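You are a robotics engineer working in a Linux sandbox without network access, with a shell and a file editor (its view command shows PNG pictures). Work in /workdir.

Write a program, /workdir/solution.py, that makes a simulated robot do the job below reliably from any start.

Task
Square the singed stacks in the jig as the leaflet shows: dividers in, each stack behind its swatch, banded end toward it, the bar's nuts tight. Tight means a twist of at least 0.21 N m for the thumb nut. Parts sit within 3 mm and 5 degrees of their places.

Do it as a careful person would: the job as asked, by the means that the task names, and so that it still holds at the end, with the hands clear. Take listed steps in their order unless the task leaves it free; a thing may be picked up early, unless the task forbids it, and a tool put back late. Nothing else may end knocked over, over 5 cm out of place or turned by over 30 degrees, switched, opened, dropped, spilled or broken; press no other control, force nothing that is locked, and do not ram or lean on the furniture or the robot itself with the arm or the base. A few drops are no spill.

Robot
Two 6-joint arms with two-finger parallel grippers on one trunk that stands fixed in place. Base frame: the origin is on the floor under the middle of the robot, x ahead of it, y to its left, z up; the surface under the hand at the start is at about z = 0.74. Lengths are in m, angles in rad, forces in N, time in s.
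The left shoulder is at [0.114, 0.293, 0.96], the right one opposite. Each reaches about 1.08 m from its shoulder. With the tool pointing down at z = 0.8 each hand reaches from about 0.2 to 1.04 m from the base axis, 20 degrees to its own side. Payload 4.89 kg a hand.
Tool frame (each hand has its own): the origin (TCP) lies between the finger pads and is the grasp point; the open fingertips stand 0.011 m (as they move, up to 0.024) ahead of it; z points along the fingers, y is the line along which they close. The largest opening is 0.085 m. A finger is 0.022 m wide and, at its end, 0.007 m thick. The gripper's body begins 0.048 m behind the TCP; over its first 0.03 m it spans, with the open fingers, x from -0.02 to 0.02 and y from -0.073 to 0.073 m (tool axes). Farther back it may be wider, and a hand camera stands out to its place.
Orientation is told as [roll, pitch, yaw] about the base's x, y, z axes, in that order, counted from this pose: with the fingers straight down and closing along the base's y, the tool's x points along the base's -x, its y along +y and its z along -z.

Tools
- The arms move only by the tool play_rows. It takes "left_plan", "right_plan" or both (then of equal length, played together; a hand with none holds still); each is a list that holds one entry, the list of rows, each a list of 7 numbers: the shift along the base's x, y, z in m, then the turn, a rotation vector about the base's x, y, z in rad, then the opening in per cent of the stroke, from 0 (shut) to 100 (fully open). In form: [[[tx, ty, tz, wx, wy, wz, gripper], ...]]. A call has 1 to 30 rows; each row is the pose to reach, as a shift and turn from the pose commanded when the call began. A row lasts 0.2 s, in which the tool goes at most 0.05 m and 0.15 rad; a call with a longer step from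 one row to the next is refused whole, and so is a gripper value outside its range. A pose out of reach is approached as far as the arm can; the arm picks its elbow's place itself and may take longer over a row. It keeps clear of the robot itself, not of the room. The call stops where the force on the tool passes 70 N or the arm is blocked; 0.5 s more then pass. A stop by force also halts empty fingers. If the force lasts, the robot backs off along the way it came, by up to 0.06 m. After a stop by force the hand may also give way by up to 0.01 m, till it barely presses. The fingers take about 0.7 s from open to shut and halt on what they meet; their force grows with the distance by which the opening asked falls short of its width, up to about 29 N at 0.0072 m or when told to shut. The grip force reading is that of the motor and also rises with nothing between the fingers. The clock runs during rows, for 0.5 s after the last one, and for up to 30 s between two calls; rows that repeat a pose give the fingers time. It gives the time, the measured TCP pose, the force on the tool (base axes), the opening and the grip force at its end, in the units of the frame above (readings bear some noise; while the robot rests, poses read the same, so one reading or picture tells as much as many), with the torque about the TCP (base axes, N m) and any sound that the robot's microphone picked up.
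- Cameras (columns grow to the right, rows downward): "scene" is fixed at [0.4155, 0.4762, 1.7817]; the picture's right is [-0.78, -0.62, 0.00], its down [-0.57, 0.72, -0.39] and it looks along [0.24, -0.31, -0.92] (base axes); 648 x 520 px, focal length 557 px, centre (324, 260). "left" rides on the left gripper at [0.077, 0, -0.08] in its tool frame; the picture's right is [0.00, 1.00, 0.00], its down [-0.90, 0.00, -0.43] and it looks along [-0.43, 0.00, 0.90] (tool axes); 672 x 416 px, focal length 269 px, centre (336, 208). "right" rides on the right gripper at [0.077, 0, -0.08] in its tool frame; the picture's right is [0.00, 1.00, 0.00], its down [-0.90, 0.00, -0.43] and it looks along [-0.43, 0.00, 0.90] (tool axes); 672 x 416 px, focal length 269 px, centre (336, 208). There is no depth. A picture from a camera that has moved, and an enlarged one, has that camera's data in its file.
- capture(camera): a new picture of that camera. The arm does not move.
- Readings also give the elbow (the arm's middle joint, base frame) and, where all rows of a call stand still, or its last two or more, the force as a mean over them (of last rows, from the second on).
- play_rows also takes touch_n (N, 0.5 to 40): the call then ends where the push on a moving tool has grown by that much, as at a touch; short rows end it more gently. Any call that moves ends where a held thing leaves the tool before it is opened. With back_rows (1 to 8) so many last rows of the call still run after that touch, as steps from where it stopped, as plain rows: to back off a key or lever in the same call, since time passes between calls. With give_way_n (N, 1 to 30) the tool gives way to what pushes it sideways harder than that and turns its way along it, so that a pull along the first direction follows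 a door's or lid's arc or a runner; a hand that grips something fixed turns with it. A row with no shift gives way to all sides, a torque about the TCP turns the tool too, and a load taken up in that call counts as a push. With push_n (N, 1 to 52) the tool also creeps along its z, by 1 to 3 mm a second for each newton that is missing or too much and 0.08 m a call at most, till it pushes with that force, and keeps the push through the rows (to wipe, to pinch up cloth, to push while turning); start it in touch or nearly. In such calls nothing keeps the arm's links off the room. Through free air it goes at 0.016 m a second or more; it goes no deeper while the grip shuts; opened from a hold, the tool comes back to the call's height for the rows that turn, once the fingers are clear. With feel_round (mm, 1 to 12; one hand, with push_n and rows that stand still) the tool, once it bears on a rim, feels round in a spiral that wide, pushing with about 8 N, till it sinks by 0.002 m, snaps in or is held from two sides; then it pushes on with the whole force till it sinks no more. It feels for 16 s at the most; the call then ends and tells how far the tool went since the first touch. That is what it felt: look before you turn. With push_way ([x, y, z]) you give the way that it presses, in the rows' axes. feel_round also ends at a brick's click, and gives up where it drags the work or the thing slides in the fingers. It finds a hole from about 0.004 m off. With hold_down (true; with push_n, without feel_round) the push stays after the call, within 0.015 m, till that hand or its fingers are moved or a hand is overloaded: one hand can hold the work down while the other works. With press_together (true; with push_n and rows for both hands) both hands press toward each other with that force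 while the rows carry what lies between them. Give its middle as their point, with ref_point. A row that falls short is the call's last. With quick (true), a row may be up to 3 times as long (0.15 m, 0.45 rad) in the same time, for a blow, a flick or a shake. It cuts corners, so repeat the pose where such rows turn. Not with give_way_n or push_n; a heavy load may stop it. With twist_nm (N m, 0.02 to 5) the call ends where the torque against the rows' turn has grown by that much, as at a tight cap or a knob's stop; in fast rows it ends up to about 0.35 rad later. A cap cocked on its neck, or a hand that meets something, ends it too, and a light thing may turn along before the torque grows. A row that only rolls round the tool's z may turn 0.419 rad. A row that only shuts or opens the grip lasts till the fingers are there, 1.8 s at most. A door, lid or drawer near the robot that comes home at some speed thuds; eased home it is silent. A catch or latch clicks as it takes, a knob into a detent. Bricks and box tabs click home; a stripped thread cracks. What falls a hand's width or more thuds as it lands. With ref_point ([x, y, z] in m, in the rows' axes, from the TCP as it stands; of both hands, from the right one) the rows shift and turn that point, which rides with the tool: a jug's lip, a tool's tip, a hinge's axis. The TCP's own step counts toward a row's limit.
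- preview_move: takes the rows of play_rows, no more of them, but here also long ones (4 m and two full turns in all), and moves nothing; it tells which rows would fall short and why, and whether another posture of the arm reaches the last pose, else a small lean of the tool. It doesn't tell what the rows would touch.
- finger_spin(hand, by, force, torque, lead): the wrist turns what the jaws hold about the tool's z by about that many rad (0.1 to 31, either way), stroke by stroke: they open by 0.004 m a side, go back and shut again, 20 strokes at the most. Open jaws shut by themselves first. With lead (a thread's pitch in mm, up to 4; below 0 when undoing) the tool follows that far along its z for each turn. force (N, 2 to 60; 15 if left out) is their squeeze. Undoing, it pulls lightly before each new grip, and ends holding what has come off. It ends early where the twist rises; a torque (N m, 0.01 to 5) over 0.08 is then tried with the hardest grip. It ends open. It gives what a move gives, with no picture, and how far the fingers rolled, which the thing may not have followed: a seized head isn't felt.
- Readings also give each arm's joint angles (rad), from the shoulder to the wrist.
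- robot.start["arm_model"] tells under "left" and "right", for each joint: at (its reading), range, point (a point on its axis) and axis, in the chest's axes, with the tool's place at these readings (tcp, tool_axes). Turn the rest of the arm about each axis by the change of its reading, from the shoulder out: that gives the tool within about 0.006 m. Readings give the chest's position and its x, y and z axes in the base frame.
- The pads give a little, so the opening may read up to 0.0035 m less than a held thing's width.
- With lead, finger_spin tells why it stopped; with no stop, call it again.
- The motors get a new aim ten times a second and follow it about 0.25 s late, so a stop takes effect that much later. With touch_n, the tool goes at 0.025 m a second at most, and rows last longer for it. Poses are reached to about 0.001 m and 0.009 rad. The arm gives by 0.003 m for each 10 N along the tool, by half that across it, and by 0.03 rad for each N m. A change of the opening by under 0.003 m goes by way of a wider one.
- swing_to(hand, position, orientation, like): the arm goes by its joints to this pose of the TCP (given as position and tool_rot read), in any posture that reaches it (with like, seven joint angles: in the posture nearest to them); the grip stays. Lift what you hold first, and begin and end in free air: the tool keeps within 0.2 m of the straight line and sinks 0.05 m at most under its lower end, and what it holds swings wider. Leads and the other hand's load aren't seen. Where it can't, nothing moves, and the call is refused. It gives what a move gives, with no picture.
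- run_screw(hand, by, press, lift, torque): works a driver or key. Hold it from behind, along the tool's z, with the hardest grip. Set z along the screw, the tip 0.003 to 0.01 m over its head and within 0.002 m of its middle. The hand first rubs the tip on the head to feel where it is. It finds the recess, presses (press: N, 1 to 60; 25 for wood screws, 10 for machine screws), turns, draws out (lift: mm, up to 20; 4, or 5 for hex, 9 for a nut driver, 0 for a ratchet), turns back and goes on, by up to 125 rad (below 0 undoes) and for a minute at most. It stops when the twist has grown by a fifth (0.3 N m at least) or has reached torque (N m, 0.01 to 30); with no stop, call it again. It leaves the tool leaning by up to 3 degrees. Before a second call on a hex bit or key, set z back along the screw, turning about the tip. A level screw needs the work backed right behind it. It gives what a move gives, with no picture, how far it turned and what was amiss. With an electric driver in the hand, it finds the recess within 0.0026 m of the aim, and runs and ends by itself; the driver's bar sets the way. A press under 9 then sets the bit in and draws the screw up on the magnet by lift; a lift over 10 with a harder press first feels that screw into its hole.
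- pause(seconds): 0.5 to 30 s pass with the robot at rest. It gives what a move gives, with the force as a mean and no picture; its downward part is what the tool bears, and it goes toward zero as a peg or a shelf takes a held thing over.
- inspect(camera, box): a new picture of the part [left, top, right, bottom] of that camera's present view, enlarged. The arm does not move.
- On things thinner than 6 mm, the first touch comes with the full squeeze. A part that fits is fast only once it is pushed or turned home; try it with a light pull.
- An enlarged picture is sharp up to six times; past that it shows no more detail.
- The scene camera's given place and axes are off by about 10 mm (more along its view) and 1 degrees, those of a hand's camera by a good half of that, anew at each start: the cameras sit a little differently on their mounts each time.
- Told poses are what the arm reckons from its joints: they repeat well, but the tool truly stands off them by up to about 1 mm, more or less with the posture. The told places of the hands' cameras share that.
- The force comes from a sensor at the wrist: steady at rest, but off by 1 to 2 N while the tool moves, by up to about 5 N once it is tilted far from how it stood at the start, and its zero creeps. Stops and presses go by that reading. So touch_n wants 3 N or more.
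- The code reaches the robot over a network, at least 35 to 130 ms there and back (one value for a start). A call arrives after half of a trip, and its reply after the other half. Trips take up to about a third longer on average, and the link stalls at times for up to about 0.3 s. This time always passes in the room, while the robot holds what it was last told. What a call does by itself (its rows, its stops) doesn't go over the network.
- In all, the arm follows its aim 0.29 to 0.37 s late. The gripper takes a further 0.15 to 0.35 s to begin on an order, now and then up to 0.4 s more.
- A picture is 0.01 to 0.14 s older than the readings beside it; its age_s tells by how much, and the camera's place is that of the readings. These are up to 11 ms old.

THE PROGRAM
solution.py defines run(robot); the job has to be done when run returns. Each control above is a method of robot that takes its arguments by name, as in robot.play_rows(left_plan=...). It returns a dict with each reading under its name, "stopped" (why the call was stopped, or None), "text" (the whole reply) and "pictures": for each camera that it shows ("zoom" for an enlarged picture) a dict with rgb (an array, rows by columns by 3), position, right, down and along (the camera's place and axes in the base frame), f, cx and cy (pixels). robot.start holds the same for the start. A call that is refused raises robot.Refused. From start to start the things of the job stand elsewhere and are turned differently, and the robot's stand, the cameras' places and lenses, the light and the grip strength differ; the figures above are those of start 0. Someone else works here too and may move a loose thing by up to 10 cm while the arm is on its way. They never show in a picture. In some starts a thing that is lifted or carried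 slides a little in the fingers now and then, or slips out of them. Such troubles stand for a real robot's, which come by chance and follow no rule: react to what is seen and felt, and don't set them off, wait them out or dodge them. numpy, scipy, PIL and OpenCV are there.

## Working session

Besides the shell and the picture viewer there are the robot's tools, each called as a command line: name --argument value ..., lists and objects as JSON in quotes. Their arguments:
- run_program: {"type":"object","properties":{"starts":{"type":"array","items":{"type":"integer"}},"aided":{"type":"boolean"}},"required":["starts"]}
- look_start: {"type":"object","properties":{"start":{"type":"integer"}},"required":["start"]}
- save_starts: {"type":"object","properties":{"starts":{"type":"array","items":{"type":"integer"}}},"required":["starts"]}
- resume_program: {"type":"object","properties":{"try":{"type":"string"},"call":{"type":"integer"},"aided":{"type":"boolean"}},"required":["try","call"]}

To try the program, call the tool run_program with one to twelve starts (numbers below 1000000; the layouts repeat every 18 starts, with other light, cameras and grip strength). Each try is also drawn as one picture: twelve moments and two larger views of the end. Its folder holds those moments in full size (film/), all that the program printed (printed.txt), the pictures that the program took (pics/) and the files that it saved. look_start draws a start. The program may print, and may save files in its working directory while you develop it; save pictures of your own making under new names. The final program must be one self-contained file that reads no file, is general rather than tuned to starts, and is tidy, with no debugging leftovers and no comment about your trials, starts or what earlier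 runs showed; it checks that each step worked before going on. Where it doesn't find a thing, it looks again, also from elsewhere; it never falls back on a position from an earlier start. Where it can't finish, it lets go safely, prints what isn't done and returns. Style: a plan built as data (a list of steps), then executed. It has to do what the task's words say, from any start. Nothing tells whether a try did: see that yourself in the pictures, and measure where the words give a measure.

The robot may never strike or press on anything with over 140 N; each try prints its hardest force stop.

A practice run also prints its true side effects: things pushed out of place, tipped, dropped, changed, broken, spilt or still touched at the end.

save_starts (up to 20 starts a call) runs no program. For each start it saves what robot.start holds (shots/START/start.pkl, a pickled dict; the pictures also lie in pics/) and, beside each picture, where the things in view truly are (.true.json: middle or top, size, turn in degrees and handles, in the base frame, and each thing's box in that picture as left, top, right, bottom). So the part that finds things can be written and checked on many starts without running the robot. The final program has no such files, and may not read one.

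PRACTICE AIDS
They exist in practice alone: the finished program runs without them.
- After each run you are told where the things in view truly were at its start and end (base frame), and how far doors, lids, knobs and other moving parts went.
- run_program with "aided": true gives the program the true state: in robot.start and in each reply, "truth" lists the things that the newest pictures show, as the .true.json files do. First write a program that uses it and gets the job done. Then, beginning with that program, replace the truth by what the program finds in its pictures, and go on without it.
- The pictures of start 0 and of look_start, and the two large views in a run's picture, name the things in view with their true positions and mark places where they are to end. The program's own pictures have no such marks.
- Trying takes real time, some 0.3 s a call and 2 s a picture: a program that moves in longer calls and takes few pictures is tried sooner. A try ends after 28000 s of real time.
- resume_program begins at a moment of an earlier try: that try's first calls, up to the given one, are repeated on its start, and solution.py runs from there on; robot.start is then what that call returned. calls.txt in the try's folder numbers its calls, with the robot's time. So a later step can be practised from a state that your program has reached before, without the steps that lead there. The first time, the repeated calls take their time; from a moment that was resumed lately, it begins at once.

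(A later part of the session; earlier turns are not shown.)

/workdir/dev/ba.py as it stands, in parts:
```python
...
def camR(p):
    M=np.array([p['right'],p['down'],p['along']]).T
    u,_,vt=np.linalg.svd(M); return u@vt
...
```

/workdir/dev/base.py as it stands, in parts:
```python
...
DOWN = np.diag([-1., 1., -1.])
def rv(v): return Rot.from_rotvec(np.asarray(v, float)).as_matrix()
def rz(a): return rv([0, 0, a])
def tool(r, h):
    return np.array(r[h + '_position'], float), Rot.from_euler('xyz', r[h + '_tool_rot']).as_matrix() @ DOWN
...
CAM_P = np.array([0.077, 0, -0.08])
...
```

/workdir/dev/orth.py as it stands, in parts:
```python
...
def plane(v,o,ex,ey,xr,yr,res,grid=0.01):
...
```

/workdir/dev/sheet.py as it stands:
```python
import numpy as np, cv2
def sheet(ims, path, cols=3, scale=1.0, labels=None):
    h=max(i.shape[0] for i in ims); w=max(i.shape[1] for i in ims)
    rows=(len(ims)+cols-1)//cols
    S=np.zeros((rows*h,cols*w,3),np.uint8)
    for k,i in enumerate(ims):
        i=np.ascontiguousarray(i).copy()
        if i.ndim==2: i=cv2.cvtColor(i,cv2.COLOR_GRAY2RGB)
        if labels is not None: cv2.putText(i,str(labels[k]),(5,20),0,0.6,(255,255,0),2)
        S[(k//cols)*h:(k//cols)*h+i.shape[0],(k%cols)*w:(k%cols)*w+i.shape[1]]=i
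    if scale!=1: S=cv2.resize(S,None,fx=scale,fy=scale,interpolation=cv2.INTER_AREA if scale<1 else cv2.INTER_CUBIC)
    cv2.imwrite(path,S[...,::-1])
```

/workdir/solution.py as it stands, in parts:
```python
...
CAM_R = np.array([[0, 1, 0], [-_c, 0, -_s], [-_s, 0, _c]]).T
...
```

run_program --starts '[3]'

```text
start 3: the program ran to its end; ended at 24 s after 18 calls; force stops 0; side effects: none; picture: runs/006_start3/film.png
truly, at the start (base frame, m): squaring jig middle [0.761, 0.156, 0.815], turned -135.0 degrees; black lining stack middle [0.477, -0.053, 0.802], turned -133.0 degrees; blue lining stack middle [0.878, 0.384, 0.802], turned -133.0 degrees; grey lining stack middle [0.576, 0.052, 0.802], turned 47.0 degrees; brown lining stack middle [0.976, 0.49, 0.802], turned -133.0 degrees; divider middle [1.025, 0.542, 0.784], turned -133.0 degrees; divider middle [0.924, 0.434, 0.784], turned -133.0 degrees; divider middle [0.529, 0.003, 0.784], turned -133.0 degrees; clamp bar middle [0.403, -0.087, 0.756], turned -43.0 degrees; thumb nut middle [0.872, 0.586, 0.757], turned 137.0 degrees; thumb nut middle [0.774, 0.456, 0.757], turned 67.0 degrees; divider board middle [0.48, -0.006, 0.75], turned -133.0 degrees; squaring leaflet middle [0.92, -0.069, 0.873], turned -127.0 degrees
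truly, at the end (base frame, m): squaring jig middle [0.761, 0.156, 0.815], turned -135.0 degrees; black lining stack middle [0.477, -0.053, 0.802], turned -133.0 degrees; blue lining stack middle [0.878, 0.384, 0.802], turned -133.0 degrees; grey lining stack middle [0.576, 0.052, 0.802], turned 47.0 degrees; brown lining stack middle [0.976, 0.49, 0.802], turned -133.0 degrees; divider middle [1.025, 0.542, 0.784], turned -133.0 degrees; divider middle [0.924, 0.434, 0.784], turned -133.0 degrees; divider middle [0.529, 0.003, 0.784], turned -133.0 degrees; clamp bar middle [0.403, -0.087, 0.756], turned -43.0 degrees; thumb nut middle [0.872, 0.586, 0.757], turned 137.0 degrees; thumb nut middle [0.774, 0.456, 0.757], turned 67.0 degrees; divider board middle [0.48, -0.006, 0.75], turned -133.0 degrees
[ 0.46267809 -0.00248954  1.18506334]
100 0.0852 0.0
60 0.0512 0.0
42 0.0352 0.0
22 0.0184 0.1
```

```bash
cd /workdir/dev; python3 - <<'E'
from orth import *
from ba import camR
L=pickle.load(open('../runs/006_start3/log.pkl','rb'))
ims=[]
for i in (0,2,4,6,8):
    l=L[i]; p=l['pic']; v=dict(rgb=p['rgb'],C=p['position'],R=camR(p),f=p['f'],cx=p['cx'],cy=p['cy'])
    t,R=tool(l['read'],'left')
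    ex=R[:,1] if i<8 else R[:,0]
    ims.append(np.clip(plane(v,t,ex,-R[:,2],(-.1,.11),(-.04,.15),0.00033)*2.0,0,255).astype('uint8'))
sheet(ims+[cv2.resize(L[9]['pic']['rgb'],(636,394))],'../tmp/a.png',3)
E
```

```text
(no output)
```

View /workdir/tmp/a.png

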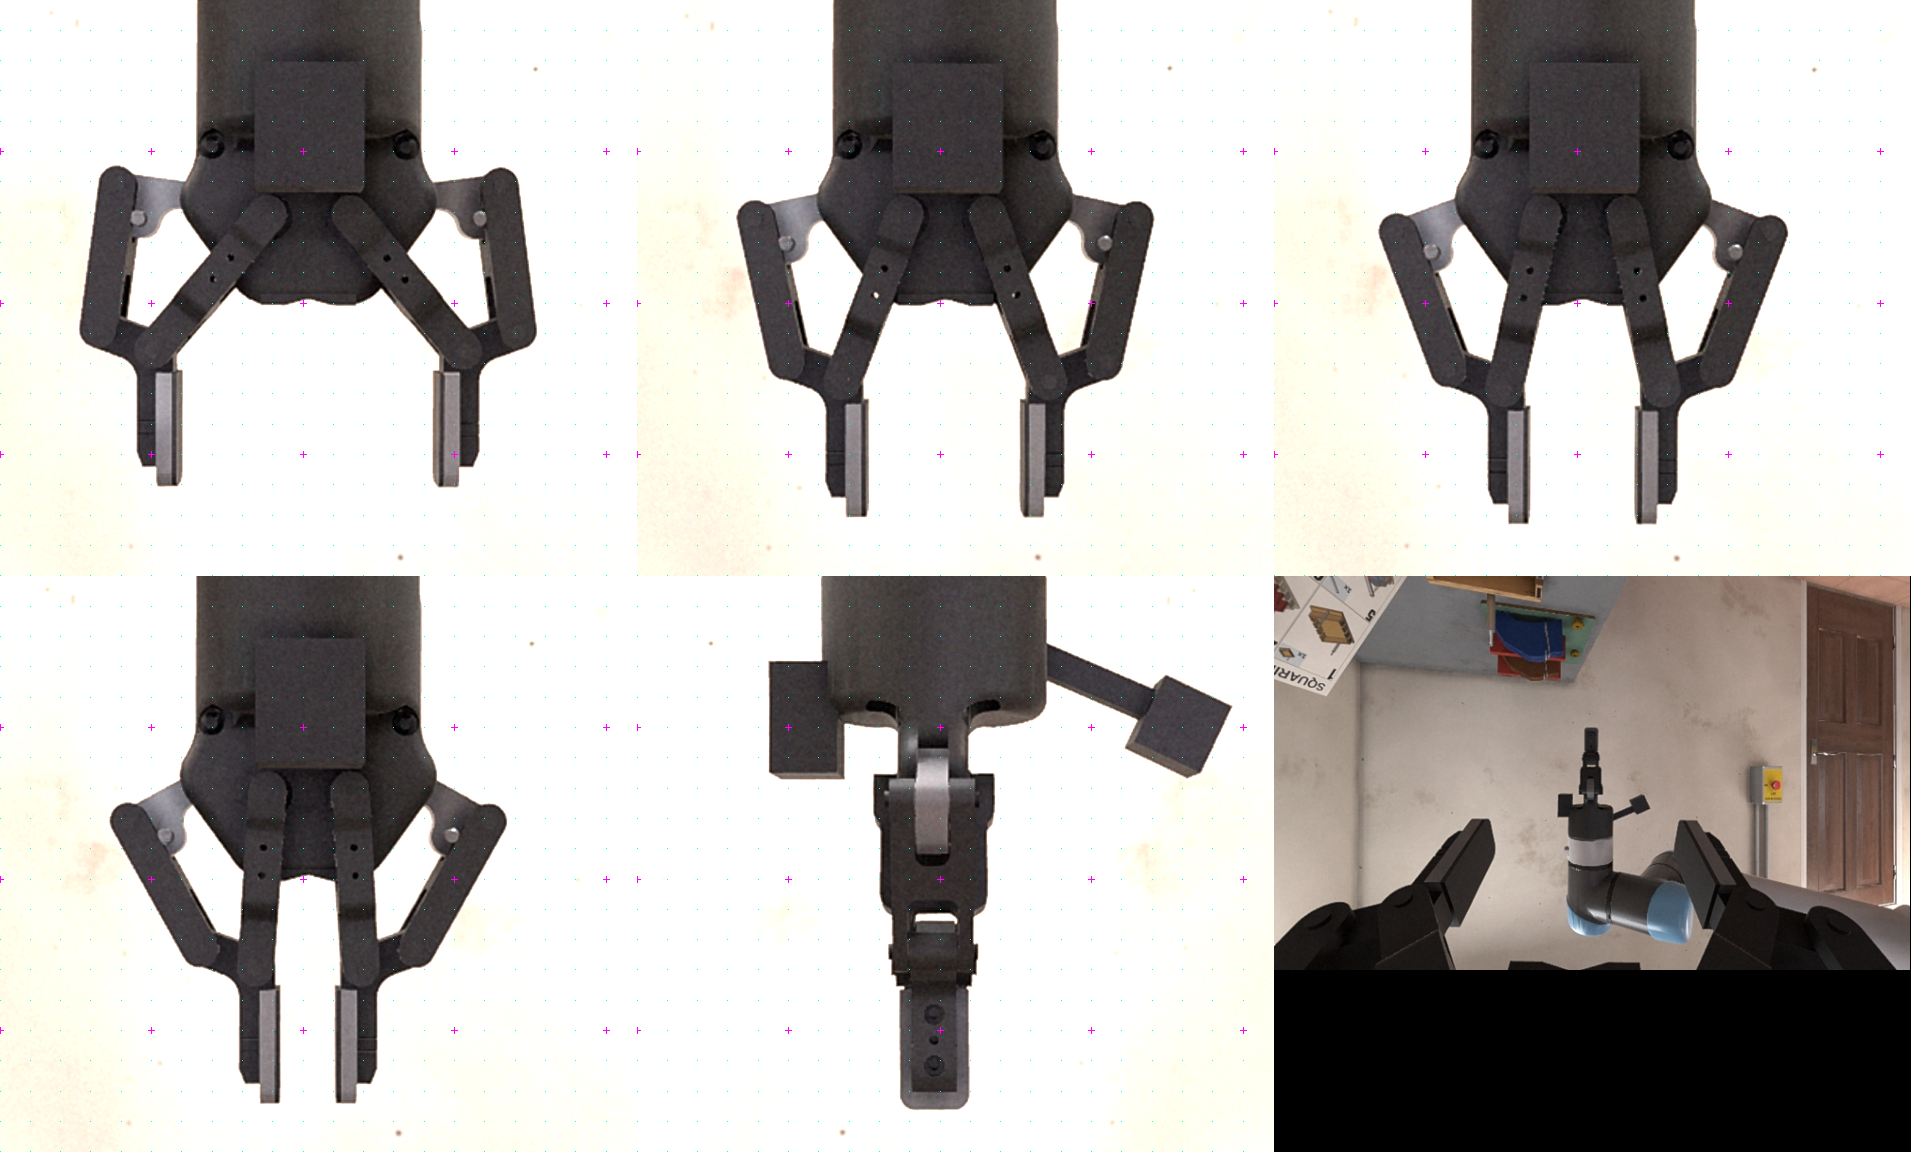

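```bash
cd /workdir/dev; cat > reach.py <<'E'
from base import *
import json
d=pickle.load(open('../shots/0/start.pkl','rb')); m=d['arm_model']['left']
P=np.array(m['point']); Ax=np.array(m['axis']); a=Ax[1]
def flat(v): return v-a*(v@a)
L1=np.linalg.norm(flat(P[3]-P[1])); L2=np.linalg.norm(flat(P[4]-P[3])); L3=np.linalg.norm(flat(P[6]-P[4])@Ax[5]); 
W=P[6]+Ax[6]*((P[5]-P[6])@Ax[6]); L4=np.linalg.norm(W-m['tcp']); off=(W-P[0])@a
print(L1,L2,L3,L4,off)
def D(p,R):
    z=R[:,2]; w=p-z*L4-[0.06,0.42,0.96]; rho=np.hypot(w[0],w[1]); ph=np.arctan2(w[1],w[0])-np.arcsin(off/rho)
    a=np.array([-np.sin(ph),np.cos(ph),0]); u=np.cross(z,a); u/=np.linalg.norm(u); q=w-L3*u
    return np.linalg.norm(q-a*(q@a))
for s in range(18):
    T=json.load(open(f'../shots/{s}/pics/000_scene.true.json'))['things']
    out=f'{s:2d} '
    t=max((t for t in T if t['name']=='divider'),key=lambda t:t['centre'][0])
    Ro=rz(np.radians(t['yaw']))
    for offs,roll in((0.02,0),(0.05,0),(0.08,0),(0.05,8),(0.08,8)):
        best=min((D(np.array([*t['centre'][:2],0.82])-Ro[:,1]*offs,Ro@rv([0,np.radians(roll),0])@rv([np.radians(l),0,0])@rz(np.pi/2)@DOWN),l) for l in range(0,70,5))
        out+=f' | {best[0]:.3f} {best[1]:2d}'
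    t=[t for t in T if t['name'].startswith('brown')][0]; Ro=rz(np.radians(t['yaw']))
    out+='  brown '+' '.join(f"{D(np.array([*t['centre'][:2],0.865])-Ro[:,1]*0.025,Ro@rv([np.radians(l),0,0])@rz(np.pi/2)@DOWN):.3f}" for l in(0,15,30,45))
    print(out)
PR=np.array([(-83.8,0),(-89.4,84.2),(-60.8,90.2),(-32.6,104),(-3.4,106),(56.6,75.8),(88.4,30),(89.4,15.8),(61.6,0),(31,19.4),(2.2,21.6),(-26.8,18.8),(-55.6,11.6)])
import cv2; M=cv2.moments(PR.astype('float32')); print(M['m00'],M['m10']/M['m00'],M['m01']/M['m00'])
E
python3 reach.py
```

```text
0.42501593707855817 0.39199941326481597 0.09997728000000002 0.24197769103269218 -0.13397574029895393
 0  | 0.722 60 | 0.706 60 | 0.690 60 | 0.696 55 | 0.680 55  brown 0.782 0.738 0.699 0.669
 1  | 0.778 60 | 0.761 60 | 0.745 60 | 0.751 55 | 0.735 55  brown 0.837 0.793 0.754 0.724
 2  | 0.773 65 | 0.762 65 | 0.752 65 | 0.750 55 | 0.740 55  brown 0.805 0.771 0.740 0.716
 3  | 0.749 60 | 0.733 60 | 0.718 60 | 0.723 55 | 0.707 55  brown 0.805 0.763 0.725 0.696
 4  | 0.733 60 | 0.716 60 | 0.700 60 | 0.706 55 | 0.689 55  brown 0.796 0.751 0.712 0.681
 5  | 0.792 65 | 0.781 65 | 0.772 65 | 0.769 55 | 0.760 55  brown 0.820 0.786 0.757 0.734
 6  | 0.746 60 | 0.732 60 | 0.718 60 | 0.721 55 | 0.707 55  brown 0.794 0.754 0.718 0.691
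 7  | 0.746 60 | 0.730 60 | 0.715 60 | 0.720 55 | 0.704 55  brown 0.804 0.760 0.722 0.693
 8  | 0.749 60 | 0.732 60 | 0.715 60 | 0.722 55 | 0.704 55  brown 0.842 0.814 0.789 0.770
 9  | 0.756 60 | 0.744 65 | 0.733 65 | 0.732 55 | 0.721 55  brown 0.793 0.757 0.724 0.699
10  | 0.747 60 | 0.729 60 | 0.712 60 | 0.719 55 | 0.702 55  brown 0.813 0.766 0.725 0.695
11  | 0.757 60 | 0.738 60 | 0.719 60 | 0.728 55 | 0.710 55  brown 0.828 0.780 0.738 0.707
12  | 0.736 60 | 0.720 60 | 0.705 60 | 0.710 55 | 0.695 55  brown 0.791 0.748 0.711 0.682
13  | 0.727 60 | 0.708 60 | 0.689 60 | 0.698 55 | 0.679 55  brown 0.800 0.751 0.709 0.677
14  | 0.827 65 | 0.819 65 | 0.813 65 | 0.806 55 | 0.798 55  brown 0.842 0.813 0.788 0.768
15  | 0.775 60 | 0.758 60 | 0.743 60 | 0.748 55 | 0.732 55  brown 0.832 0.789 0.750 0.721
16  | 0.770 60 | 0.752 60 | 0.735 60 | 0.742 55 | 0.725 55  brown 0.833 0.787 0.748 0.718
17  | 0.762 60 | 0.745 60 | 0.729 60 | 0.735 55 | 0.719 55  brown 0.822 0.778 0.739 0.709
12927.54021748065 -7.456891954770508 52.20814955022165
```

```bash
cd /workdir/dev; python3 - <<'E'
from ba import *
np.set_printoptions(precision=5,suppress=True)
for s in range(0,18,3):
    d=pickle.load(open(f'../shots/{s}/start.pkl','rb')); p=d['pictures']['left']; t,R=tool(d,'left')
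    print(R.T@(p['position']-t),(R.T@camR(p))[:,2],p['f'])
L=pickle.load(open('../tmp/m/log.pkl','rb'))
X=[];Y=[]
for l in L:
    t,R=tool(l['read'],'left'); X.append(R.T@(l['pic']['position']-t)); Y.append(Rot.from_matrix(CAM_R.T@R.T@camR(l['pic'])).as_rotvec())
print(np.mean(X,0),np.std(X,0),np.mean(Y,0),np.std(Y,0))
E
mkdir -p ../src; cd ../src
cat > 00_head.py <<'E'
"""Squares the singed stacks in the jig: dividers, stacks, clamp bar, thumb nuts.

The left arm does the work. Things are found by matching their shapes to the
edges and colours in its camera's pictures. Poses are 4 x 4 matrices in the
base frame; lengths are in m and angles in rad unless a name says otherwise.
"""
import itertools
from dataclasses import dataclass, field

import cv2
import numpy as np
from scipy.spatial import ConvexHull
from scipy.spatial.transform import Rotation

MM = 0.001
DEG = np.pi / 180
TABLE_Z = 0.74
BOARD_Z = TABLE_Z + 8.5 * MM
UP = np.array([0.0, 0.0, 1.0])


class Setback(Exception):
    """An attempt went wrong in a way that a fresh look and a new attempt may mend."""


class GiveUp(Exception):
    """The job cannot be carried on."""


# ---------------------------------------------------------------- geometry

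def pose(position=(0, 0, 0), rotation=None):
    matrix = np.eye(4)
    matrix[:3, 3] = position
    if rotation is not None:
        matrix[:3, :3] = rotation
    return matrix


def shift(x=0.0, y=0.0, z=0.0):
    return pose((x, y, z))


def turn(x=0.0, y=0.0, z=0.0):
    return pose(rotation=Rotation.from_rotvec([x, y, z]).as_matrix())


def inverse(matrix):
    return pose(-matrix[:3, 3] @ matrix[:3, :3], matrix[:3, :3].T)


def carry(matrix, points):
    return np.asarray(points) @ matrix[:3, :3].T + matrix[:3, 3]


def rotvec(matrix):
    return Rotation.from_matrix(matrix[:3, :3]).as_rotvec()


def twist(vector):
    """The pose given by a shift (first three numbers) and a rotation vector."""
    return shift(*vector[:3]) @ turn(*vector[3:])


def untwist(matrix):
    return np.r_[matrix[:3, 3], rotvec(matrix)]


def heading(matrix):
    return np.arctan2(matrix[1, 0], matrix[0, 0])


def unit(vectors):
    return vectors / np.maximum(np.linalg.norm(vectors, axis=-1, keepdims=True), 1e-12)


def wrap(angle):
    return (angle + np.pi) % (2 * np.pi) - np.pi


def span(half, step):
    count = int(round(half / step))
    return np.arange(-count, count + 1) * step


POINTING_DOWN = pose(rotation=np.diag([-1.0, 1.0, -1.0]))


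E
cat > 10_shapes.py <<'E'
# ------------------------------------------------- shapes (drawn up in mm)

def block(xs, ys, zs):
    return np.array(list(itertools.product(xs, ys, zs)), float)


def ring(x, y, z, radius, sides=16):
    angles = np.arange(sides) * 2 * np.pi / sides
    radius = radius / np.cos(np.pi / sides) ** 0.67
    return np.c_[x + radius * np.cos(angles), y + radius * np.sin(angles), np.full(sides, z)]


def post(x, y, zs, radius):
    return np.vstack([ring(x, y, z, radius, 8) for z in zs])


def chain(corners):
    return list(zip(corners[:-1], corners[1:]))


def loop(corners):
    return chain([*corners, corners[0]])


def frame(xs, ys, z):
    return loop([(xs[0], ys[0], z), (xs[1], ys[0], z), (xs[1], ys[1], z), (xs[0], ys[1], z)])


def uprights(xs, ys, zs):
    return [((x, y, zs[0]), (x, y, zs[1])) for x in xs for y in ys]


def along(segments, step):
    """Points spread along the segments, and the segments' directions there."""
    points, tangents = [], []
    for start, end in np.array(segments, float):
        count = max(1, int(np.linalg.norm(end - start) / step))
        points.append(start + np.outer((np.arange(count) + 0.5) / count, end - start))
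        tangents.append(np.tile(unit(end - start), (count, 1)))
    return np.vstack(points) * MM, np.vstack(tangents)


class Solids:
    """Convex pieces, for telling what they hide and how near a point comes to them."""

    def __init__(self, clouds):
        self.corners = np.vstack(clouds) * MM
        faces = [np.unique(ConvexHull(cloud * MM).equations.round(7), axis=0) for cloud in clouds]
        most = max(map(len, faces))
        self.planes = np.array([np.resize(face, (most, 4)) for face in faces], np.float32)

    def heights(self, points):
        points = np.asarray(points, np.float32)
        return np.tensordot(points, self.planes[..., :3], (-1, -1)) + self.planes[..., 3]

    def distance(self, points):
        return self.heights(points).max(-1).min(-1)

    def hide(self, points, eye, skin):
        """Which points the pieces, grown by skin, hide from the eye."""
        near, far = self.heights(points) - skin, self.heights(eye) - skin
        with np.errstate(all="ignore"):
            cut = near / (near - far)
        enter = np.where((near > 0) & (far <= 0), cut, 0).max(-1)
        leave = np.where((near <= 0) & (far > 0), cut, 1).min(-1)
        return ((enter < leave) & ~((near > 0) & (far > 0)).any(-1)).any(-1)


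class Shape:
    """Solid pieces, the edges that show from above, further edges, and coloured spots."""

    def __init__(self, name, clouds, top_edges, other_edges, spots, step):
        self.name = name
        self.solids = Solids(clouds)
        self.edges = along(top_edges + other_edges, step)
        self.outline = along(top_edges, 4 * step)
        self.spots = np.array(spots, float) * MM
        self.low, self.high = self.solids.corners.min(0), self.solids.corners.max(0)
        self.middle = (self.low + self.high) / 2


PITCH, SLOT, FLOOR, WALL, SHOULDER, STUD_TIP = 52.45, 16.95, 12.4, 55.4, 120.0, 150.0
BAYS = [-1.5 * PITCH, -0.5 * PITCH, 0.5 * PITCH, 1.5 * PITCH]
SLOTS = [-PITCH, 0.0, PITCH]
STUDS = [(-123.0, -4.0), (123.0, -4.0)]


def jig_shape():
    """x runs from stud to stud, the swatches are on the -y wall, z = 0 is the table."""
    base, brim = ((-136.8, 136.8), (-103, 103)), WALL - 2
    clouds = [block(*base, (0, FLOOR))]
    top = [edge for edge in frame(*base, FLOOR) if edge[0][0] == edge[1][0]]
    other = [edge for edge in frame(*base, FLOOR) if edge not in top]
    spots = [(x, y, FLOOR) for x in (-50, 0, 50) for y in (-40, 0, 40)]
    for side in (-1, 1):
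        clouds.append(block((side * 96.4, side * 108.4), (-103, 103), (FLOOR, brim)))
        top += [((side * 96.4, -90, brim), (side * 96.4, 90, brim)),
                ((side * 106.4, -100, WALL), (side * 106.4, 100, WALL))]
        spots += [(side * 102, y, WALL) for y in (-80, -40, 40, 80)]
        for bay in BAYS:
            xs, ys = (bay - (PITCH - SLOT) / 2, bay + (PITCH - SLOT) / 2), (side * 91, side * 103)
            clouds.append(block(xs, ys, (FLOOR, brim)))
            other += uprights([x for x in xs if abs(x) < 90], ys, (FLOOR, brim))
            if side > 0:
                top += [edge for edge in frame(xs, ys, brim) if abs(edge[0][0] + edge[1][0]) < 180]
                spots.append((bay, 97, WALL))
    for bay in BAYS:
        top += frame((bay - 14.05, bay + 14.05), (-101, -93), WALL + 0.2)
        other += loop([(bay + x, -103.8, z) for x, z in ((-14, 21.4), (14, 21.4), (14, 51.1), (-14, 51.1))])
    for x, y in STUDS:
        clouds += [post(x, y, (FLOOR, SHOULDER), 7.8), post(x, y, (SHOULDER, STUD_TIP - 1), 4)]
        top += loop(ring(x, y, SHOULDER, 8, 8))
        other += loop(ring(x, y, STUD_TIP, 3, 8))
    return Shape("jig", clouds, top, other, spots, 3)


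def divider_shape():
    """x is the thickness, y the length, z = 0 the foot."""
    xs, ys = (-8, 8), (-103, 103)
    return Shape("divider", [block(xs, ys, (0, 69.8))], frame(xs, ys, 69.8),
                 frame(xs, ys, 0) + uprights(xs, ys, (0, 69.8)),
                 [(0, y, 69.8) for y in range(-96, 97, 16)], 2.5)


STACK_SIDE = [(-83.2, 0), (-88.9, 83.8), (-60.5, 89.7), (-32.6, 103.5), (-2.9, 105.7), (55.9, 75.8), (87.9, 29.9),
              (88.9, 15.9), (61.1, 0), (30.7, 19.6), (2.0, 21.8), (-26.8, 18.8), (-55.2, 11.8)]


def stack_shape():
    """x is the thickness, y the length with the band toward -y, z = 0 the feet."""
    half = 16.05
    pieces = [(0, 1, 2, 12), (12, 2, 3, 11), (11, 3, 4, 10), (10, 4, 5, 9), (9, 5, 6, 7, 8)]
    clouds = [np.array([(x, *STACK_SIDE[i]) for x in (-half, half) for i in piece]) for piece in pieces]
    top, other = [], []
    for x in (-half, half):
        corners = [(x, *corner) for corner in STACK_SIDE]
        top += chain(corners[1:7])
        other += chain(corners[6:] + corners[:2])
    across = [((-half, *corner), (half, *corner)) for corner in STACK_SIDE]
    spots = along(chain([(0, *corner) for corner in STACK_SIDE[3:7]]) + [((0, -85, 84), (0, -62, 89))], 10)[0]
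    return Shape("stack", clouds, top + [across[1], across[6]], other + [across[i] for i in (0, 5, 7)],
                 spots / MM, 2.5)


def bar_shape():
    """x is the width, y the length, z = 0 the underside."""
    top = [((x, -131, 14), (x, 131, 14)) for x in (-13.95, 13.95)]
    top += [((-9, y, 14), (9, y, 14)) for y in (-136.85, 136.85)]
    top += loop(ring(0, -123, 14, 4.5, 8)) + loop(ring(0, 123, 14, 4.5, 8))
    return Shape("bar", [block((-14, 14), (-137, 137), (0, 14))], top, [],
                 [(0, y, 14) for y in range(-110, 111, 20)], 3)


def nut_shape():
    return Shape("nut", [post(0, 0, (0, 16.5), 14.5)], loop(ring(0, 0, 16.5, 14, 24)) + loop(ring(0, 0, 16.5, 4.3, 10)),
                 [], ring(0, 0, 16.5, 9, 8), 3)


JIG, DIVIDER, STACK, BAR, NUT = jig_shape(), divider_shape(), stack_shape(), bar_shape(), nut_shape()


def finger_reach(opening):
    """How far the fingertips stand ahead of the TCP at this opening."""
    return np.interp(opening, [0, 0.018, 0.035, 0.051, 0.07, 0.085], [24, 23.7, 22.8, 20.7, 16.2, 10.8]) * MM


def finger_pieces(opening):
    """Pads, finger backs, knuckles and links in the tool's frame, in mm."""
    inner, tip = opening / MM / 2, finger_reach(opening) / MM
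    elbow = np.interp(opening, [0.018, 0.085], [-69, -89])
    clouds = []
    for side in (-1, 1):
        outlines = [(11, [(inner, tip), (inner + 8, tip), (inner, tip - 38), (inner + 8, tip - 38)]),
                    (7.5, [(inner + 8, tip - 6), (inner + 14.5, tip - 6), (inner + 8, tip - 42), (inner + 14.5, tip - 42)]),
                    (14, [(inner + 2, tip - 38), (inner + 14.5, tip - 39), (inner + 31, tip - 45), (inner + 33, tip - 52),
                          (68, elbow), (62, elbow - 7), (20, -85), (inner + 1, tip - 48)])]
        clouds += [np.array([(x, side * y, z) for x in (-half, half) for y, z in outline]) for half, outline in outlines]
    return clouds


@dataclass(eq=False)
class Thing:
    shape: Shape
    colour: str
    pose: np.ndarray
    seat: np.ndarray = None

    def __str__(self):
        return f"{self.colour} {self.shape.name}"

    @property
    def middle(self):
        return carry(self.pose, self.shape.middle)

    @property
    def corners(self):
        return carry(self.pose, self.shape.solids.corners)


E
cat > 30_arm.py <<'E'
# --------------------------------------------------------------------- arm

class Arm:
    """One arm: its reach, its moves and its latest readings."""

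    STROKE = 0.0852

    def __init__(self, robot, side):
        self.robot, self.side = robot, side
        self.reply = robot.start
        self.opening = self.width
        model = robot.start["arm_model"][side]
        points = np.array(model["point"]) + robot.start["chest position"]
        axes, tcp = np.array(model["axis"]), np.add(model["tcp"], robot.start["chest position"])
        wrist = points[6] + axes[6] * ((points[5] - points[6]) @ axes[6])
        self.base = points[0]
        self.upper, self.fore = (np.linalg.norm(np.cross(points[j] - points[i], axes[1])) for i, j in ((1, 3), (3, 4)))
        self.wrist_length = abs((wrist - points[4]) @ axes[5])
        self.hand_length = np.linalg.norm(wrist - tcp)
        self.sideways = (wrist - self.base) @ axes[1]
        self.roll_limit = model["range"][6][1]

    def reading(self, name):
        return self.reply[f"{self.side}_{name}"]

    @property
    def pose(self):
        rotation = Rotation.from_euler("xyz", self.reading("tool_rot")).as_matrix()
        return pose(self.reading("position"), rotation) @ POINTING_DOWN

    @property
    def width(self):
        return self.reading("grip_width")

    def posture(self, tool):
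        """For a tool pose: reach to spare, the last joint's angle, and points along wrist and forearm."""
        x_axis, _, z_axis, tcp = tool[:3].T
        wrist = tcp - self.hand_length * z_axis
        out = wrist - self.base
        bearing = np.arctan2(out[1], out[0]) - np.arcsin(np.clip(self.sideways / np.hypot(*out[:2]), -1, 1))
        across = np.array([-np.sin(bearing), np.cos(bearing), 0])
        link = unit(np.cross(z_axis, across))
        bend = wrist - self.wrist_length * link
        hinge = bend - across * self.sideways
        spare = self.upper + self.fore - np.linalg.norm(hinge - self.base)
        roll = np.arctan2(np.cross(link, x_axis) @ z_axis, -link @ x_axis)
        links = [wrist + 0.06 * z_axis, wrist, (wrist + bend) / 2, bend, (bend + hinge) / 2, hinge,
                 *(hinge + part * (self.base - hinge) for part in (0.1, 0.2, 0.3))]
        return spare, roll, np.array(links)

    def reaches(self, tool, spare=0.003):
        has, roll, _ = self.posture(tool)
        return has > spare and abs(roll) < self.roll_limit - 0.1

    def route(self, start, goal):
        """Tool poses along a straight line, yawing the way round that the last joint allows."""
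        def split(tool):
            yaw = np.arctan2(-tool[0, 1], tool[1, 1])
            return yaw, turn(z=-yaw) @ pose(rotation=tool[:3, :3])

        (yaw, tilt), (goal_yaw, goal_tilt) = split(start), split(goal)
        sweep = wrap(goal_yaw - yaw)
        sweep += 2 * np.pi * round((self.posture(goal)[1] - self.posture(start)[1] - sweep) / (2 * np.pi))
        lean, way = rotvec(goal_tilt @ tilt.T), goal[:3, 3] - start[:3, 3]
        rows = max(np.linalg.norm(way) / 0.045, (abs(sweep) + np.linalg.norm(lean)) / 0.14)
        pace = np.ones(int(np.ceil(rows + 1e-9)) + 2)
        pace[0] = pace[-1] = 0.5
        return [pose(start[:3, 3] + part * way) @ turn(z=yaw + part * sweep) @ turn(*(part * lean)) @ tilt
                for part in np.cumsum(pace) / pace.sum()]

    def call(self, control, **arguments):
        self.reply = getattr(self.robot, control)(**arguments)
        return self.reply["stopped"]

    def play(self, rows, **options):
        """Plays rows of shift and turn at the present opening; tells why they were stopped, if they were."""
        percent = float(np.clip(100 * self.opening / self.STROKE, 0, 100))
        plan = [[*map(float, row), percent] for row in rows]
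        return self.call("play_rows", **{f"{self.side}_plan": [plan]}, **options)

    def move(self, goal, start=None, **options):
        """Goes straight to a tool pose. start is the present pose, where a picture told it more finely."""
        here = self.pose if start is None else start
        route = self.route(here, goal)
        for first in range(0, len(route), 20):
            leg = route[first:first + 20]
            rows = [[*(tool[:3, 3] - here[:3, 3]), *rotvec(tool @ here.T)] for tool in leg]
            stopped = self.play(rows + rows[-1:], **options)
            if stopped:
                return stopped
            here = leg[-1]
        return None

    def slide(self, way, step=0.02, **options):
        """Shifts the tool without turning it."""
        count = int(np.clip(np.ceil(np.linalg.norm(way) / step), 1, 29))
        rows = [[*(np.asarray(way) * (row + 1) / count), 0, 0, 0] for row in range(count)]
        return self.play(rows + rows[-1:], **options)

    def grip(self, opening):
        self.opening = opening
        self.play([[0] * 6] * 4)


E
cat > ../dev/collect.py <<'E'
def view_pose(target, dist, yaw, pitch, roll, mount):
    tool = turn(z=yaw) @ turn(x=roll) @ turn(y=pitch) @ POINTING_DOWN
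    cam = tool @ mount
    return pose(np.asarray(target) - dist * cam[:3, 2] - cam[:3, 3]) @ tool

def run(robot):
    import pickle
    arm, other = Arm(robot, 'left'), Arm(robot, 'right')
    p = robot.start['pictures']['left']
    mount = inverse(arm.pose) @ pose(p['position'], np.array([p['right'], p['down'], p['along']]).T)
    log = []
    truth = {t['name'] + str(t['centre']): t for t in robot.start['truth']}
    print(other.move(shift(0.36, -0.38, 1.12) @ POINTING_DOWN))
    jig = [t for t in truth.values() if t['name'] == 'squaring jig'][0]
    c = np.array([*jig['centre'][:2], 0.78])
    def shot(tool, tag, k=1):
        if not arm.reaches(tool): print('skip', tag, arm.posture(tool)[:2]); return
        st = arm.move(tool)
        r = robot.capture(camera='left') if k == 1 else robot.inspect(camera='left', box=[int(336 - 336 / k), int(208 - 208 / k), int(336 + 336 / k), int(208 + 208 / k)])
        print(tag, st, np.round(untwist(inverse(tool) @ arm.pose) * 1000, 1), round(arm.posture(arm.pose)[1], 3), arm.reading('joint angles')[6], round(arm.posture(tool)[0], 3))
        truth.update({t['name'] + str(t['centre']): t for t in r['truth']})
        log.append(dict(tag=tag, pic=list(r['pictures'].values())[0], tool=arm.pose, width=arm.width))
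    arm.slide([0, 0, 1.1 - arm.pose[2, 3]])
    for k in (0.33, 0.11, -0.11, -0.33):
        shot(view_pose(c + k * np.array([.707, .707, 0]) + [0.02, -0.02, 0], 0.42, -45 * DEG, 5 * DEG, (8 if k > 0.2 else 0) * -DEG, mount), 'survey')
    for yaw, pitch, roll in ((-135, 10, 0), (-80, -20, 0), (-45, 25, 0), (0, 0, 22), (45, -15, 0), (120, 15, 0)):
        shot(view_pose(c, 0.33, yaw * DEG, pitch * DEG, roll * DEG, mount), 'cal', 1.4)
    pickle.dump(dict(log=log, truth=list(truth.values()), scene=robot.start['pictures']['scene']), open('log.pkl', 'wb'))
E
cat 00_head.py 10_shapes.py 30_arm.py ../dev/collect.py > ../solution.py; cd ..; python3 solution.py
```

```text
[ 0.0764 -0.0005 -0.0804] [-0.43017 -0.00081  0.90275] 269.3
[ 0.07756 -0.00026 -0.07994] [-0.4302  -0.00102  0.90273] 269.3
[ 0.07752  0.0004  -0.07998] [-0.42963  0.00102  0.903  ] 269.3
[ 0.0768   0.00076 -0.0801 ] [-0.43159  0.00046  0.90207] 269.3
[ 0.0766 -0.0005 -0.0804] [-0.42945 -0.0024   0.90309] 269.3
[ 0.0778  0.0003 -0.0798] [-0.4305  -0.00103  0.90259] 269.3
[ 0.07719 -0.00021 -0.08005] [0.00035 0.00042 0.00021] [ 0.00013 -0.00125  0.00103] [0.00094 0.00091 0.00064]
```

run_program --starts '[0,4]' --aided true

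```text
start 0: the program ran to its end; ended at 35 s after 20 calls; force stops 0; side effects: none; picture: runs/007_start0/film.png
truly, at the start (base frame, m): squaring jig middle [0.746, 0.179, 0.815], turned 149.0 degrees; black lining stack middle [0.473, -0.057, 0.802], turned -132.0 degrees; blue lining stack middle [0.855, 0.349, 0.802], turned -134.0 degrees; grey lining stack middle [0.564, 0.063, 0.802], turned 65.0 degrees; brown lining stack middle [0.955, 0.453, 0.802], turned -134.0 degrees; divider middle [1.005, 0.504, 0.784], turned -134.0 degrees; divider middle [0.902, 0.398, 0.784], turned -134.0 degrees; divider middle [0.523, 0.0, 0.784], turned -132.0 degrees; clamp bar middle [0.4, -0.094, 0.756], turned -42.0 degrees; thumb nut middle [0.853, 0.552, 0.757], turned 136.0 degrees; thumb nut middle [0.73, 0.452, 0.757], turned -47.0 degrees; divider board middle [0.474, -0.01, 0.75], turned -132.0 degrees; squaring leaflet middle [0.97, -0.011, 0.873], turned -139.0 degrees
truly, at the end (base frame, m): squaring jig middle [0.746, 0.179, 0.815], turned 149.0 degrees; black lining stack middle [0.473, -0.057, 0.802], turned -132.0 degrees; blue lining stack middle [0.855, 0.349, 0.802], turned -134.0 degrees; grey lining stack middle [0.564, 0.063, 0.802], turned 65.0 degrees; brown lining stack middle [0.955, 0.453, 0.802], turned -134.0 degrees; divider middle [1.005, 0.504, 0.784], turned -134.0 degrees; divider middle [0.902, 0.398, 0.784], turned -134.0 degrees; divider middle [0.523, 0.0, 0.784], turned -132.0 degrees; clamp bar middle [0.4, -0.094, 0.756], turned -42.0 degrees; thumb nut middle [0.853, 0.552, 0.757], turned 136.0 degrees; thumb nut middle [0.73, 0.452, 0.757], turned -47.0 degrees; squaring leaflet middle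 [0.97, -0.011, 0.873], turned -139.0 degrees; sandal leaflet middle [0.471, -0.698, 0.983], turned -135.0 degrees; stack board middle [0.909, 0.448, 0.75], turned -134.0 degrees; divider board middle [0.474, -0.01, 0.75], turned -132.0 degrees
None
skip survey (np.float64(-0.11162256383006075), np.float64(-1.0022825919005944))
survey None [ -0.4  -0.5   1.   90.7 -64.1 -63.6] -0.743 -0.744 0.071
survey None [  0.9   0.5  -0.8 -18.1 -35.1 -12.7] -0.51 -0.511 0.154
survey None [  0.2   0.2   0.  -81.1 -14.8  13. ] -0.176 -0.176 0.181
cal None [-4.000e-01  6.000e-01 -2.000e-01  2.600e+01 -3.719e+02 -1.479e+02] -2.142 -2.143 0.149
cal None [  0.7   0.   -0.6 111.5 161.4 108.2] -1.642 -1.642 0.235
cal None [-0.5 -0.1  0.3 -6.3 19.7 13.2] -0.501 -0.501 0.011
cal None [ 0.000e+00  1.000e-01 -4.000e-01 -2.450e+01  2.415e+02  1.433e+02] 0.346 0.347 0.131
cal None [ 1.000e-01 -3.000e-01  4.000e-01 -2.747e+02  1.507e+02  1.907e+02] 1.037 1.037 0.214
cal None [-6.000e-01 -2.000e-01  1.000e-01 -2.537e+02 -3.845e+02  1.799e+02] 2.035 2.035 0.185

start 4: the program ran to its end; ended at 33 s after 20 calls; force stops 0; side effects: none; picture: runs/007_start4/film.png
truly, at the start (base frame, m): squaring jig middle [0.75, 0.194, 0.815], turned 127.0 degrees; black lining stack middle [0.466, -0.041, 0.802], turned -141.0 degrees; blue lining stack middle [0.873, 0.361, 0.802], turned -132.0 degrees; grey lining stack middle [0.596, 0.061, 0.797], turned -108.0 degrees; brown lining stack middle [0.969, 0.468, 0.802], turned -132.0 degrees; divider middle [1.016, 0.522, 0.784], turned -132.0 degrees; divider middle [0.918, 0.412, 0.784], turned -132.0 degrees; divider middle [0.525, 0.008, 0.784], turned -141.0 degrees; clamp bar middle [0.388, -0.066, 0.756], turned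 -51.0 degrees; thumb nut middle [0.863, 0.563, 0.757], turned 138.0 degrees; thumb nut middle [0.777, 0.47, 0.757], turned 52.0 degrees; divider board middle [0.475, 0.005, 0.75], turned -141.0 degrees; squaring leaflet middle [0.881, -0.091, 0.873], turned -141.0 degrees
truly, at the end (base frame, m): squaring jig middle [0.75, 0.194, 0.815], turned 127.0 degrees; black lining stack middle [0.466, -0.041, 0.802], turned -141.0 degrees; blue lining stack middle [0.873, 0.361, 0.802], turned -132.0 degrees; grey lining stack middle [0.596, 0.061, 0.797], turned -108.0 degrees; brown lining stack middle [0.969, 0.468, 0.802], turned -132.0 degrees; divider middle [1.016, 0.522, 0.784], turned -132.0 degrees; divider middle [0.918, 0.412, 0.784], turned -132.0 degrees; divider middle [0.525, 0.008, 0.784], turned -141.0 degrees; clamp bar middle [0.388, -0.066, 0.756], turned -51.0 degrees; thumb nut middle [0.863, 0.563, 0.757], turned 138.0 degrees; thumb nut middle [0.777, 0.47, 0.757], turned 52.0 degrees; squaring leaflet middle [0.881, -0.091, 0.873], turned -141.0 degrees; sandal leaflet middle [0.471, -0.698, 0.983], turned -135.0 degrees; stack board middle [0.922, 0.461, 0.75], turned -132.0 degrees; divider board middle [0.475, 0.005, 0.75], turned -141.0 degrees
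None
skip survey (np.float64(-0.11785426993456471), np.float64(-1.0159982517569066))
survey None [ -0.1  -0.3   0.4  68.7 -78.7 -73.8] -0.75 -0.75 0.068
survey None [  0.3   0.3  -0.5 -32.2 -47.1 -13.2] -0.531 -0.531 0.155
survey None [ -0.3  -0.1   0.  -83.8 -20.7   9.7] -0.194 -0.194 0.185
cal None [ 5.000e-01  1.000e-01  9.000e-01  1.810e+01 -3.824e+02 -1.541e+02] -2.164 -2.164 0.15
cal None [ -0.2  -0.5  -0.8 119.4 159.9 110.6] -1.669 -1.67 0.231
cal None [-0.6  0.2  0.3 -3.9 24.7 12.2] -0.515 -0.517 0.011
cal None [ 2.000e-01  2.000e-01 -7.000e-01 -1.960e+01  2.446e+02  1.438e+02] 0.327 0.326 0.133
cal None [-3.000e-01  2.000e-01  3.000e-01 -2.863e+02  1.566e+02  2.041e+02] 1.008 1.009 0.216
cal None [-1.000e-01  6.000e-01  1.000e-01 -2.582e+02 -3.891e+02  1.806e+02] 2.015 2.014 0.184
```

```bash
cd /workdir/dev; python3 - <<'E'
from ba import *
np.set_printoptions(precision=2,suppress=True,linewidth=160)
L=pickle.load(open('../tmp/m/log.pkl','rb')); M=np.load('../tmp/M.npy')
a=M[:,0].astype(int); b=M[:,1].astype(int)
P0=np.array([l['pic']['position'] for l in L]); R0=np.array([camR(l['pic']) for l in L])
TT=[tool(l['read'],'left') for l in L]
P1=np.array([t+R@CAM_P for t,R in TT]); R1=np.array([R@CAM_R for t,R in TT])
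for w in (0,0.3,0.6,1):
    P=P0*(1-w)+P1*w; Rs=R0*(1-w)+R1*w
    def res(x):
        R=Rs@rv(x[3:6]); C=P+Rs@x[:3]
        ray=lambda i,m:(lambda r:r/np.linalg.norm(r,axis=1,keepdims=True))(np.einsum('nij,nj->ni',R[i],m))
        ra=ray(a,M[:,2:5]); rb=ray(b,M[:,5:8]); t=C[b]-C[a]; t/=np.linalg.norm(t,axis=1,keepdims=True)
        na=np.cross(t,ra); nb=np.cross(t,rb)
        return (na*rb).sum(1)/np.sqrt((na**2).sum(1)+(nb**2).sum(1))*330
    x=np.zeros(6)
    for fs in(2,0.5): x=least_squares(res,x,loss='cauchy',f_scale=fs).x
    print(w,x*1000,np.median(np.abs(res(x))))
for i in range(0,20,2): print(L[i]['tag'],(P0[i]-P1[i])*1000,Rot.from_matrix(R0[i]@R1[i].T).as_rotvec()*1000, L[i]['read']['left_tool_rot'])
E
cd ../src; sed -i 's/rotvec(tool @ here.T)/rotvec(tool @ inverse(here))/' 30_arm.py
```

```text
0 [-1.53 -3.53 -0.45 -1.67  1.96 -3.51] 0.28470419309522643
0.3 [-1.46 -3.5  -0.48 -1.57  1.63 -3.45] 0.27674314121698346
0.6 [-1.4  -3.49 -0.52 -1.49  1.3  -3.4 ] 0.29505948198009013
1 [-1.31 -3.49 -0.56 -1.43  0.86 -3.32] 0.34051406582383187
jig [-0.7  -0.16 -0.23] [-0.22 -0.11 -1.41] [0.0, 0.003, -0.785]
rep [-0.7  -0.06 -0.23] [-0.19 -0.17 -1.33] [0.0, 0.003, -0.785]
jig [-0.46 -0.19 -0.25] [ 0.18  1.59 -2.41] [0.002, 0.415, -0.785]
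jig [-0.47 -0.26  0.01] [-1.17 -0.26 -0.93] [-0.002, 0.18, 0.0]
jig [-0.37 -0.3   0.22] [ 0.3   0.57 -0.98] [0.003, 0.175, 0.78]
jig [-0.36  0.08 -0.06] [-1.16  1.09 -1.79] [-0.002, 0.173, 1.576]
jigz [-0.64 -0.01 -0.13] [-0.95  0.34 -1.34] [-0.003, 0.436, 2.354]
jig [-0.37 -0.27  0.21] [-1.06  0.13 -1.04] [0.352, 0.0, -0.783]
jig [-0.93  0.07 -0.17] [-1.45  0.05 -1.55] [-0.007, 0.265, -2.351]
jig [-0.49  0.    0.42] [-0.9   1.13 -3.08] [0.007, -0.44, -0.79]
```

```bash
cd /workdir/src; python3 - <<'E'
s=open('../dev/collect.py').read()
s=s.replace('''def view_pose(target, dist, yaw, pitch, roll, mount):
    tool = turn(z=yaw) @ turn(x=roll) @ turn(y=pitch) @ POINTING_DOWN
    cam = tool @ mount
    return pose(np.asarray(target) - dist * cam[:3, 2] - cam[:3, 3]) @ tool
''','''def view_pose(arm, target, dist, yaw, pitch, roll, mount):
    axis = unit(np.cross(target - arm.base, UP))
    for out in range(0, 50, 5):
        tool = turn(*(axis * out * DEG)) @ turn(z=yaw) @ turn(x=roll) @ turn(y=pitch) @ POINTING_DOWN
        cam = tool @ mount
        tool = pose(np.asarray(target) - dist * cam[:3, 2] - cam[:3, 3]) @ tool
        if arm.reaches(tool, 0.02): break
    return tool
''').replace("view_pose(c","view_pose(arm, c").replace("(8 if k > 0.2 else 0) * -DEG","0")
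s=s.replace("        print(tag, st,","        if st or np.abs(untwist(inverse(tool) @ arm.pose)[3:]).max() > 0.01: print(tag, st,")
open('../dev/collect.py','w').write(s)
E
cat 00_head.py 10_shapes.py 30_arm.py ../dev/collect.py > ../solution.py
```

```text
(no output)
```

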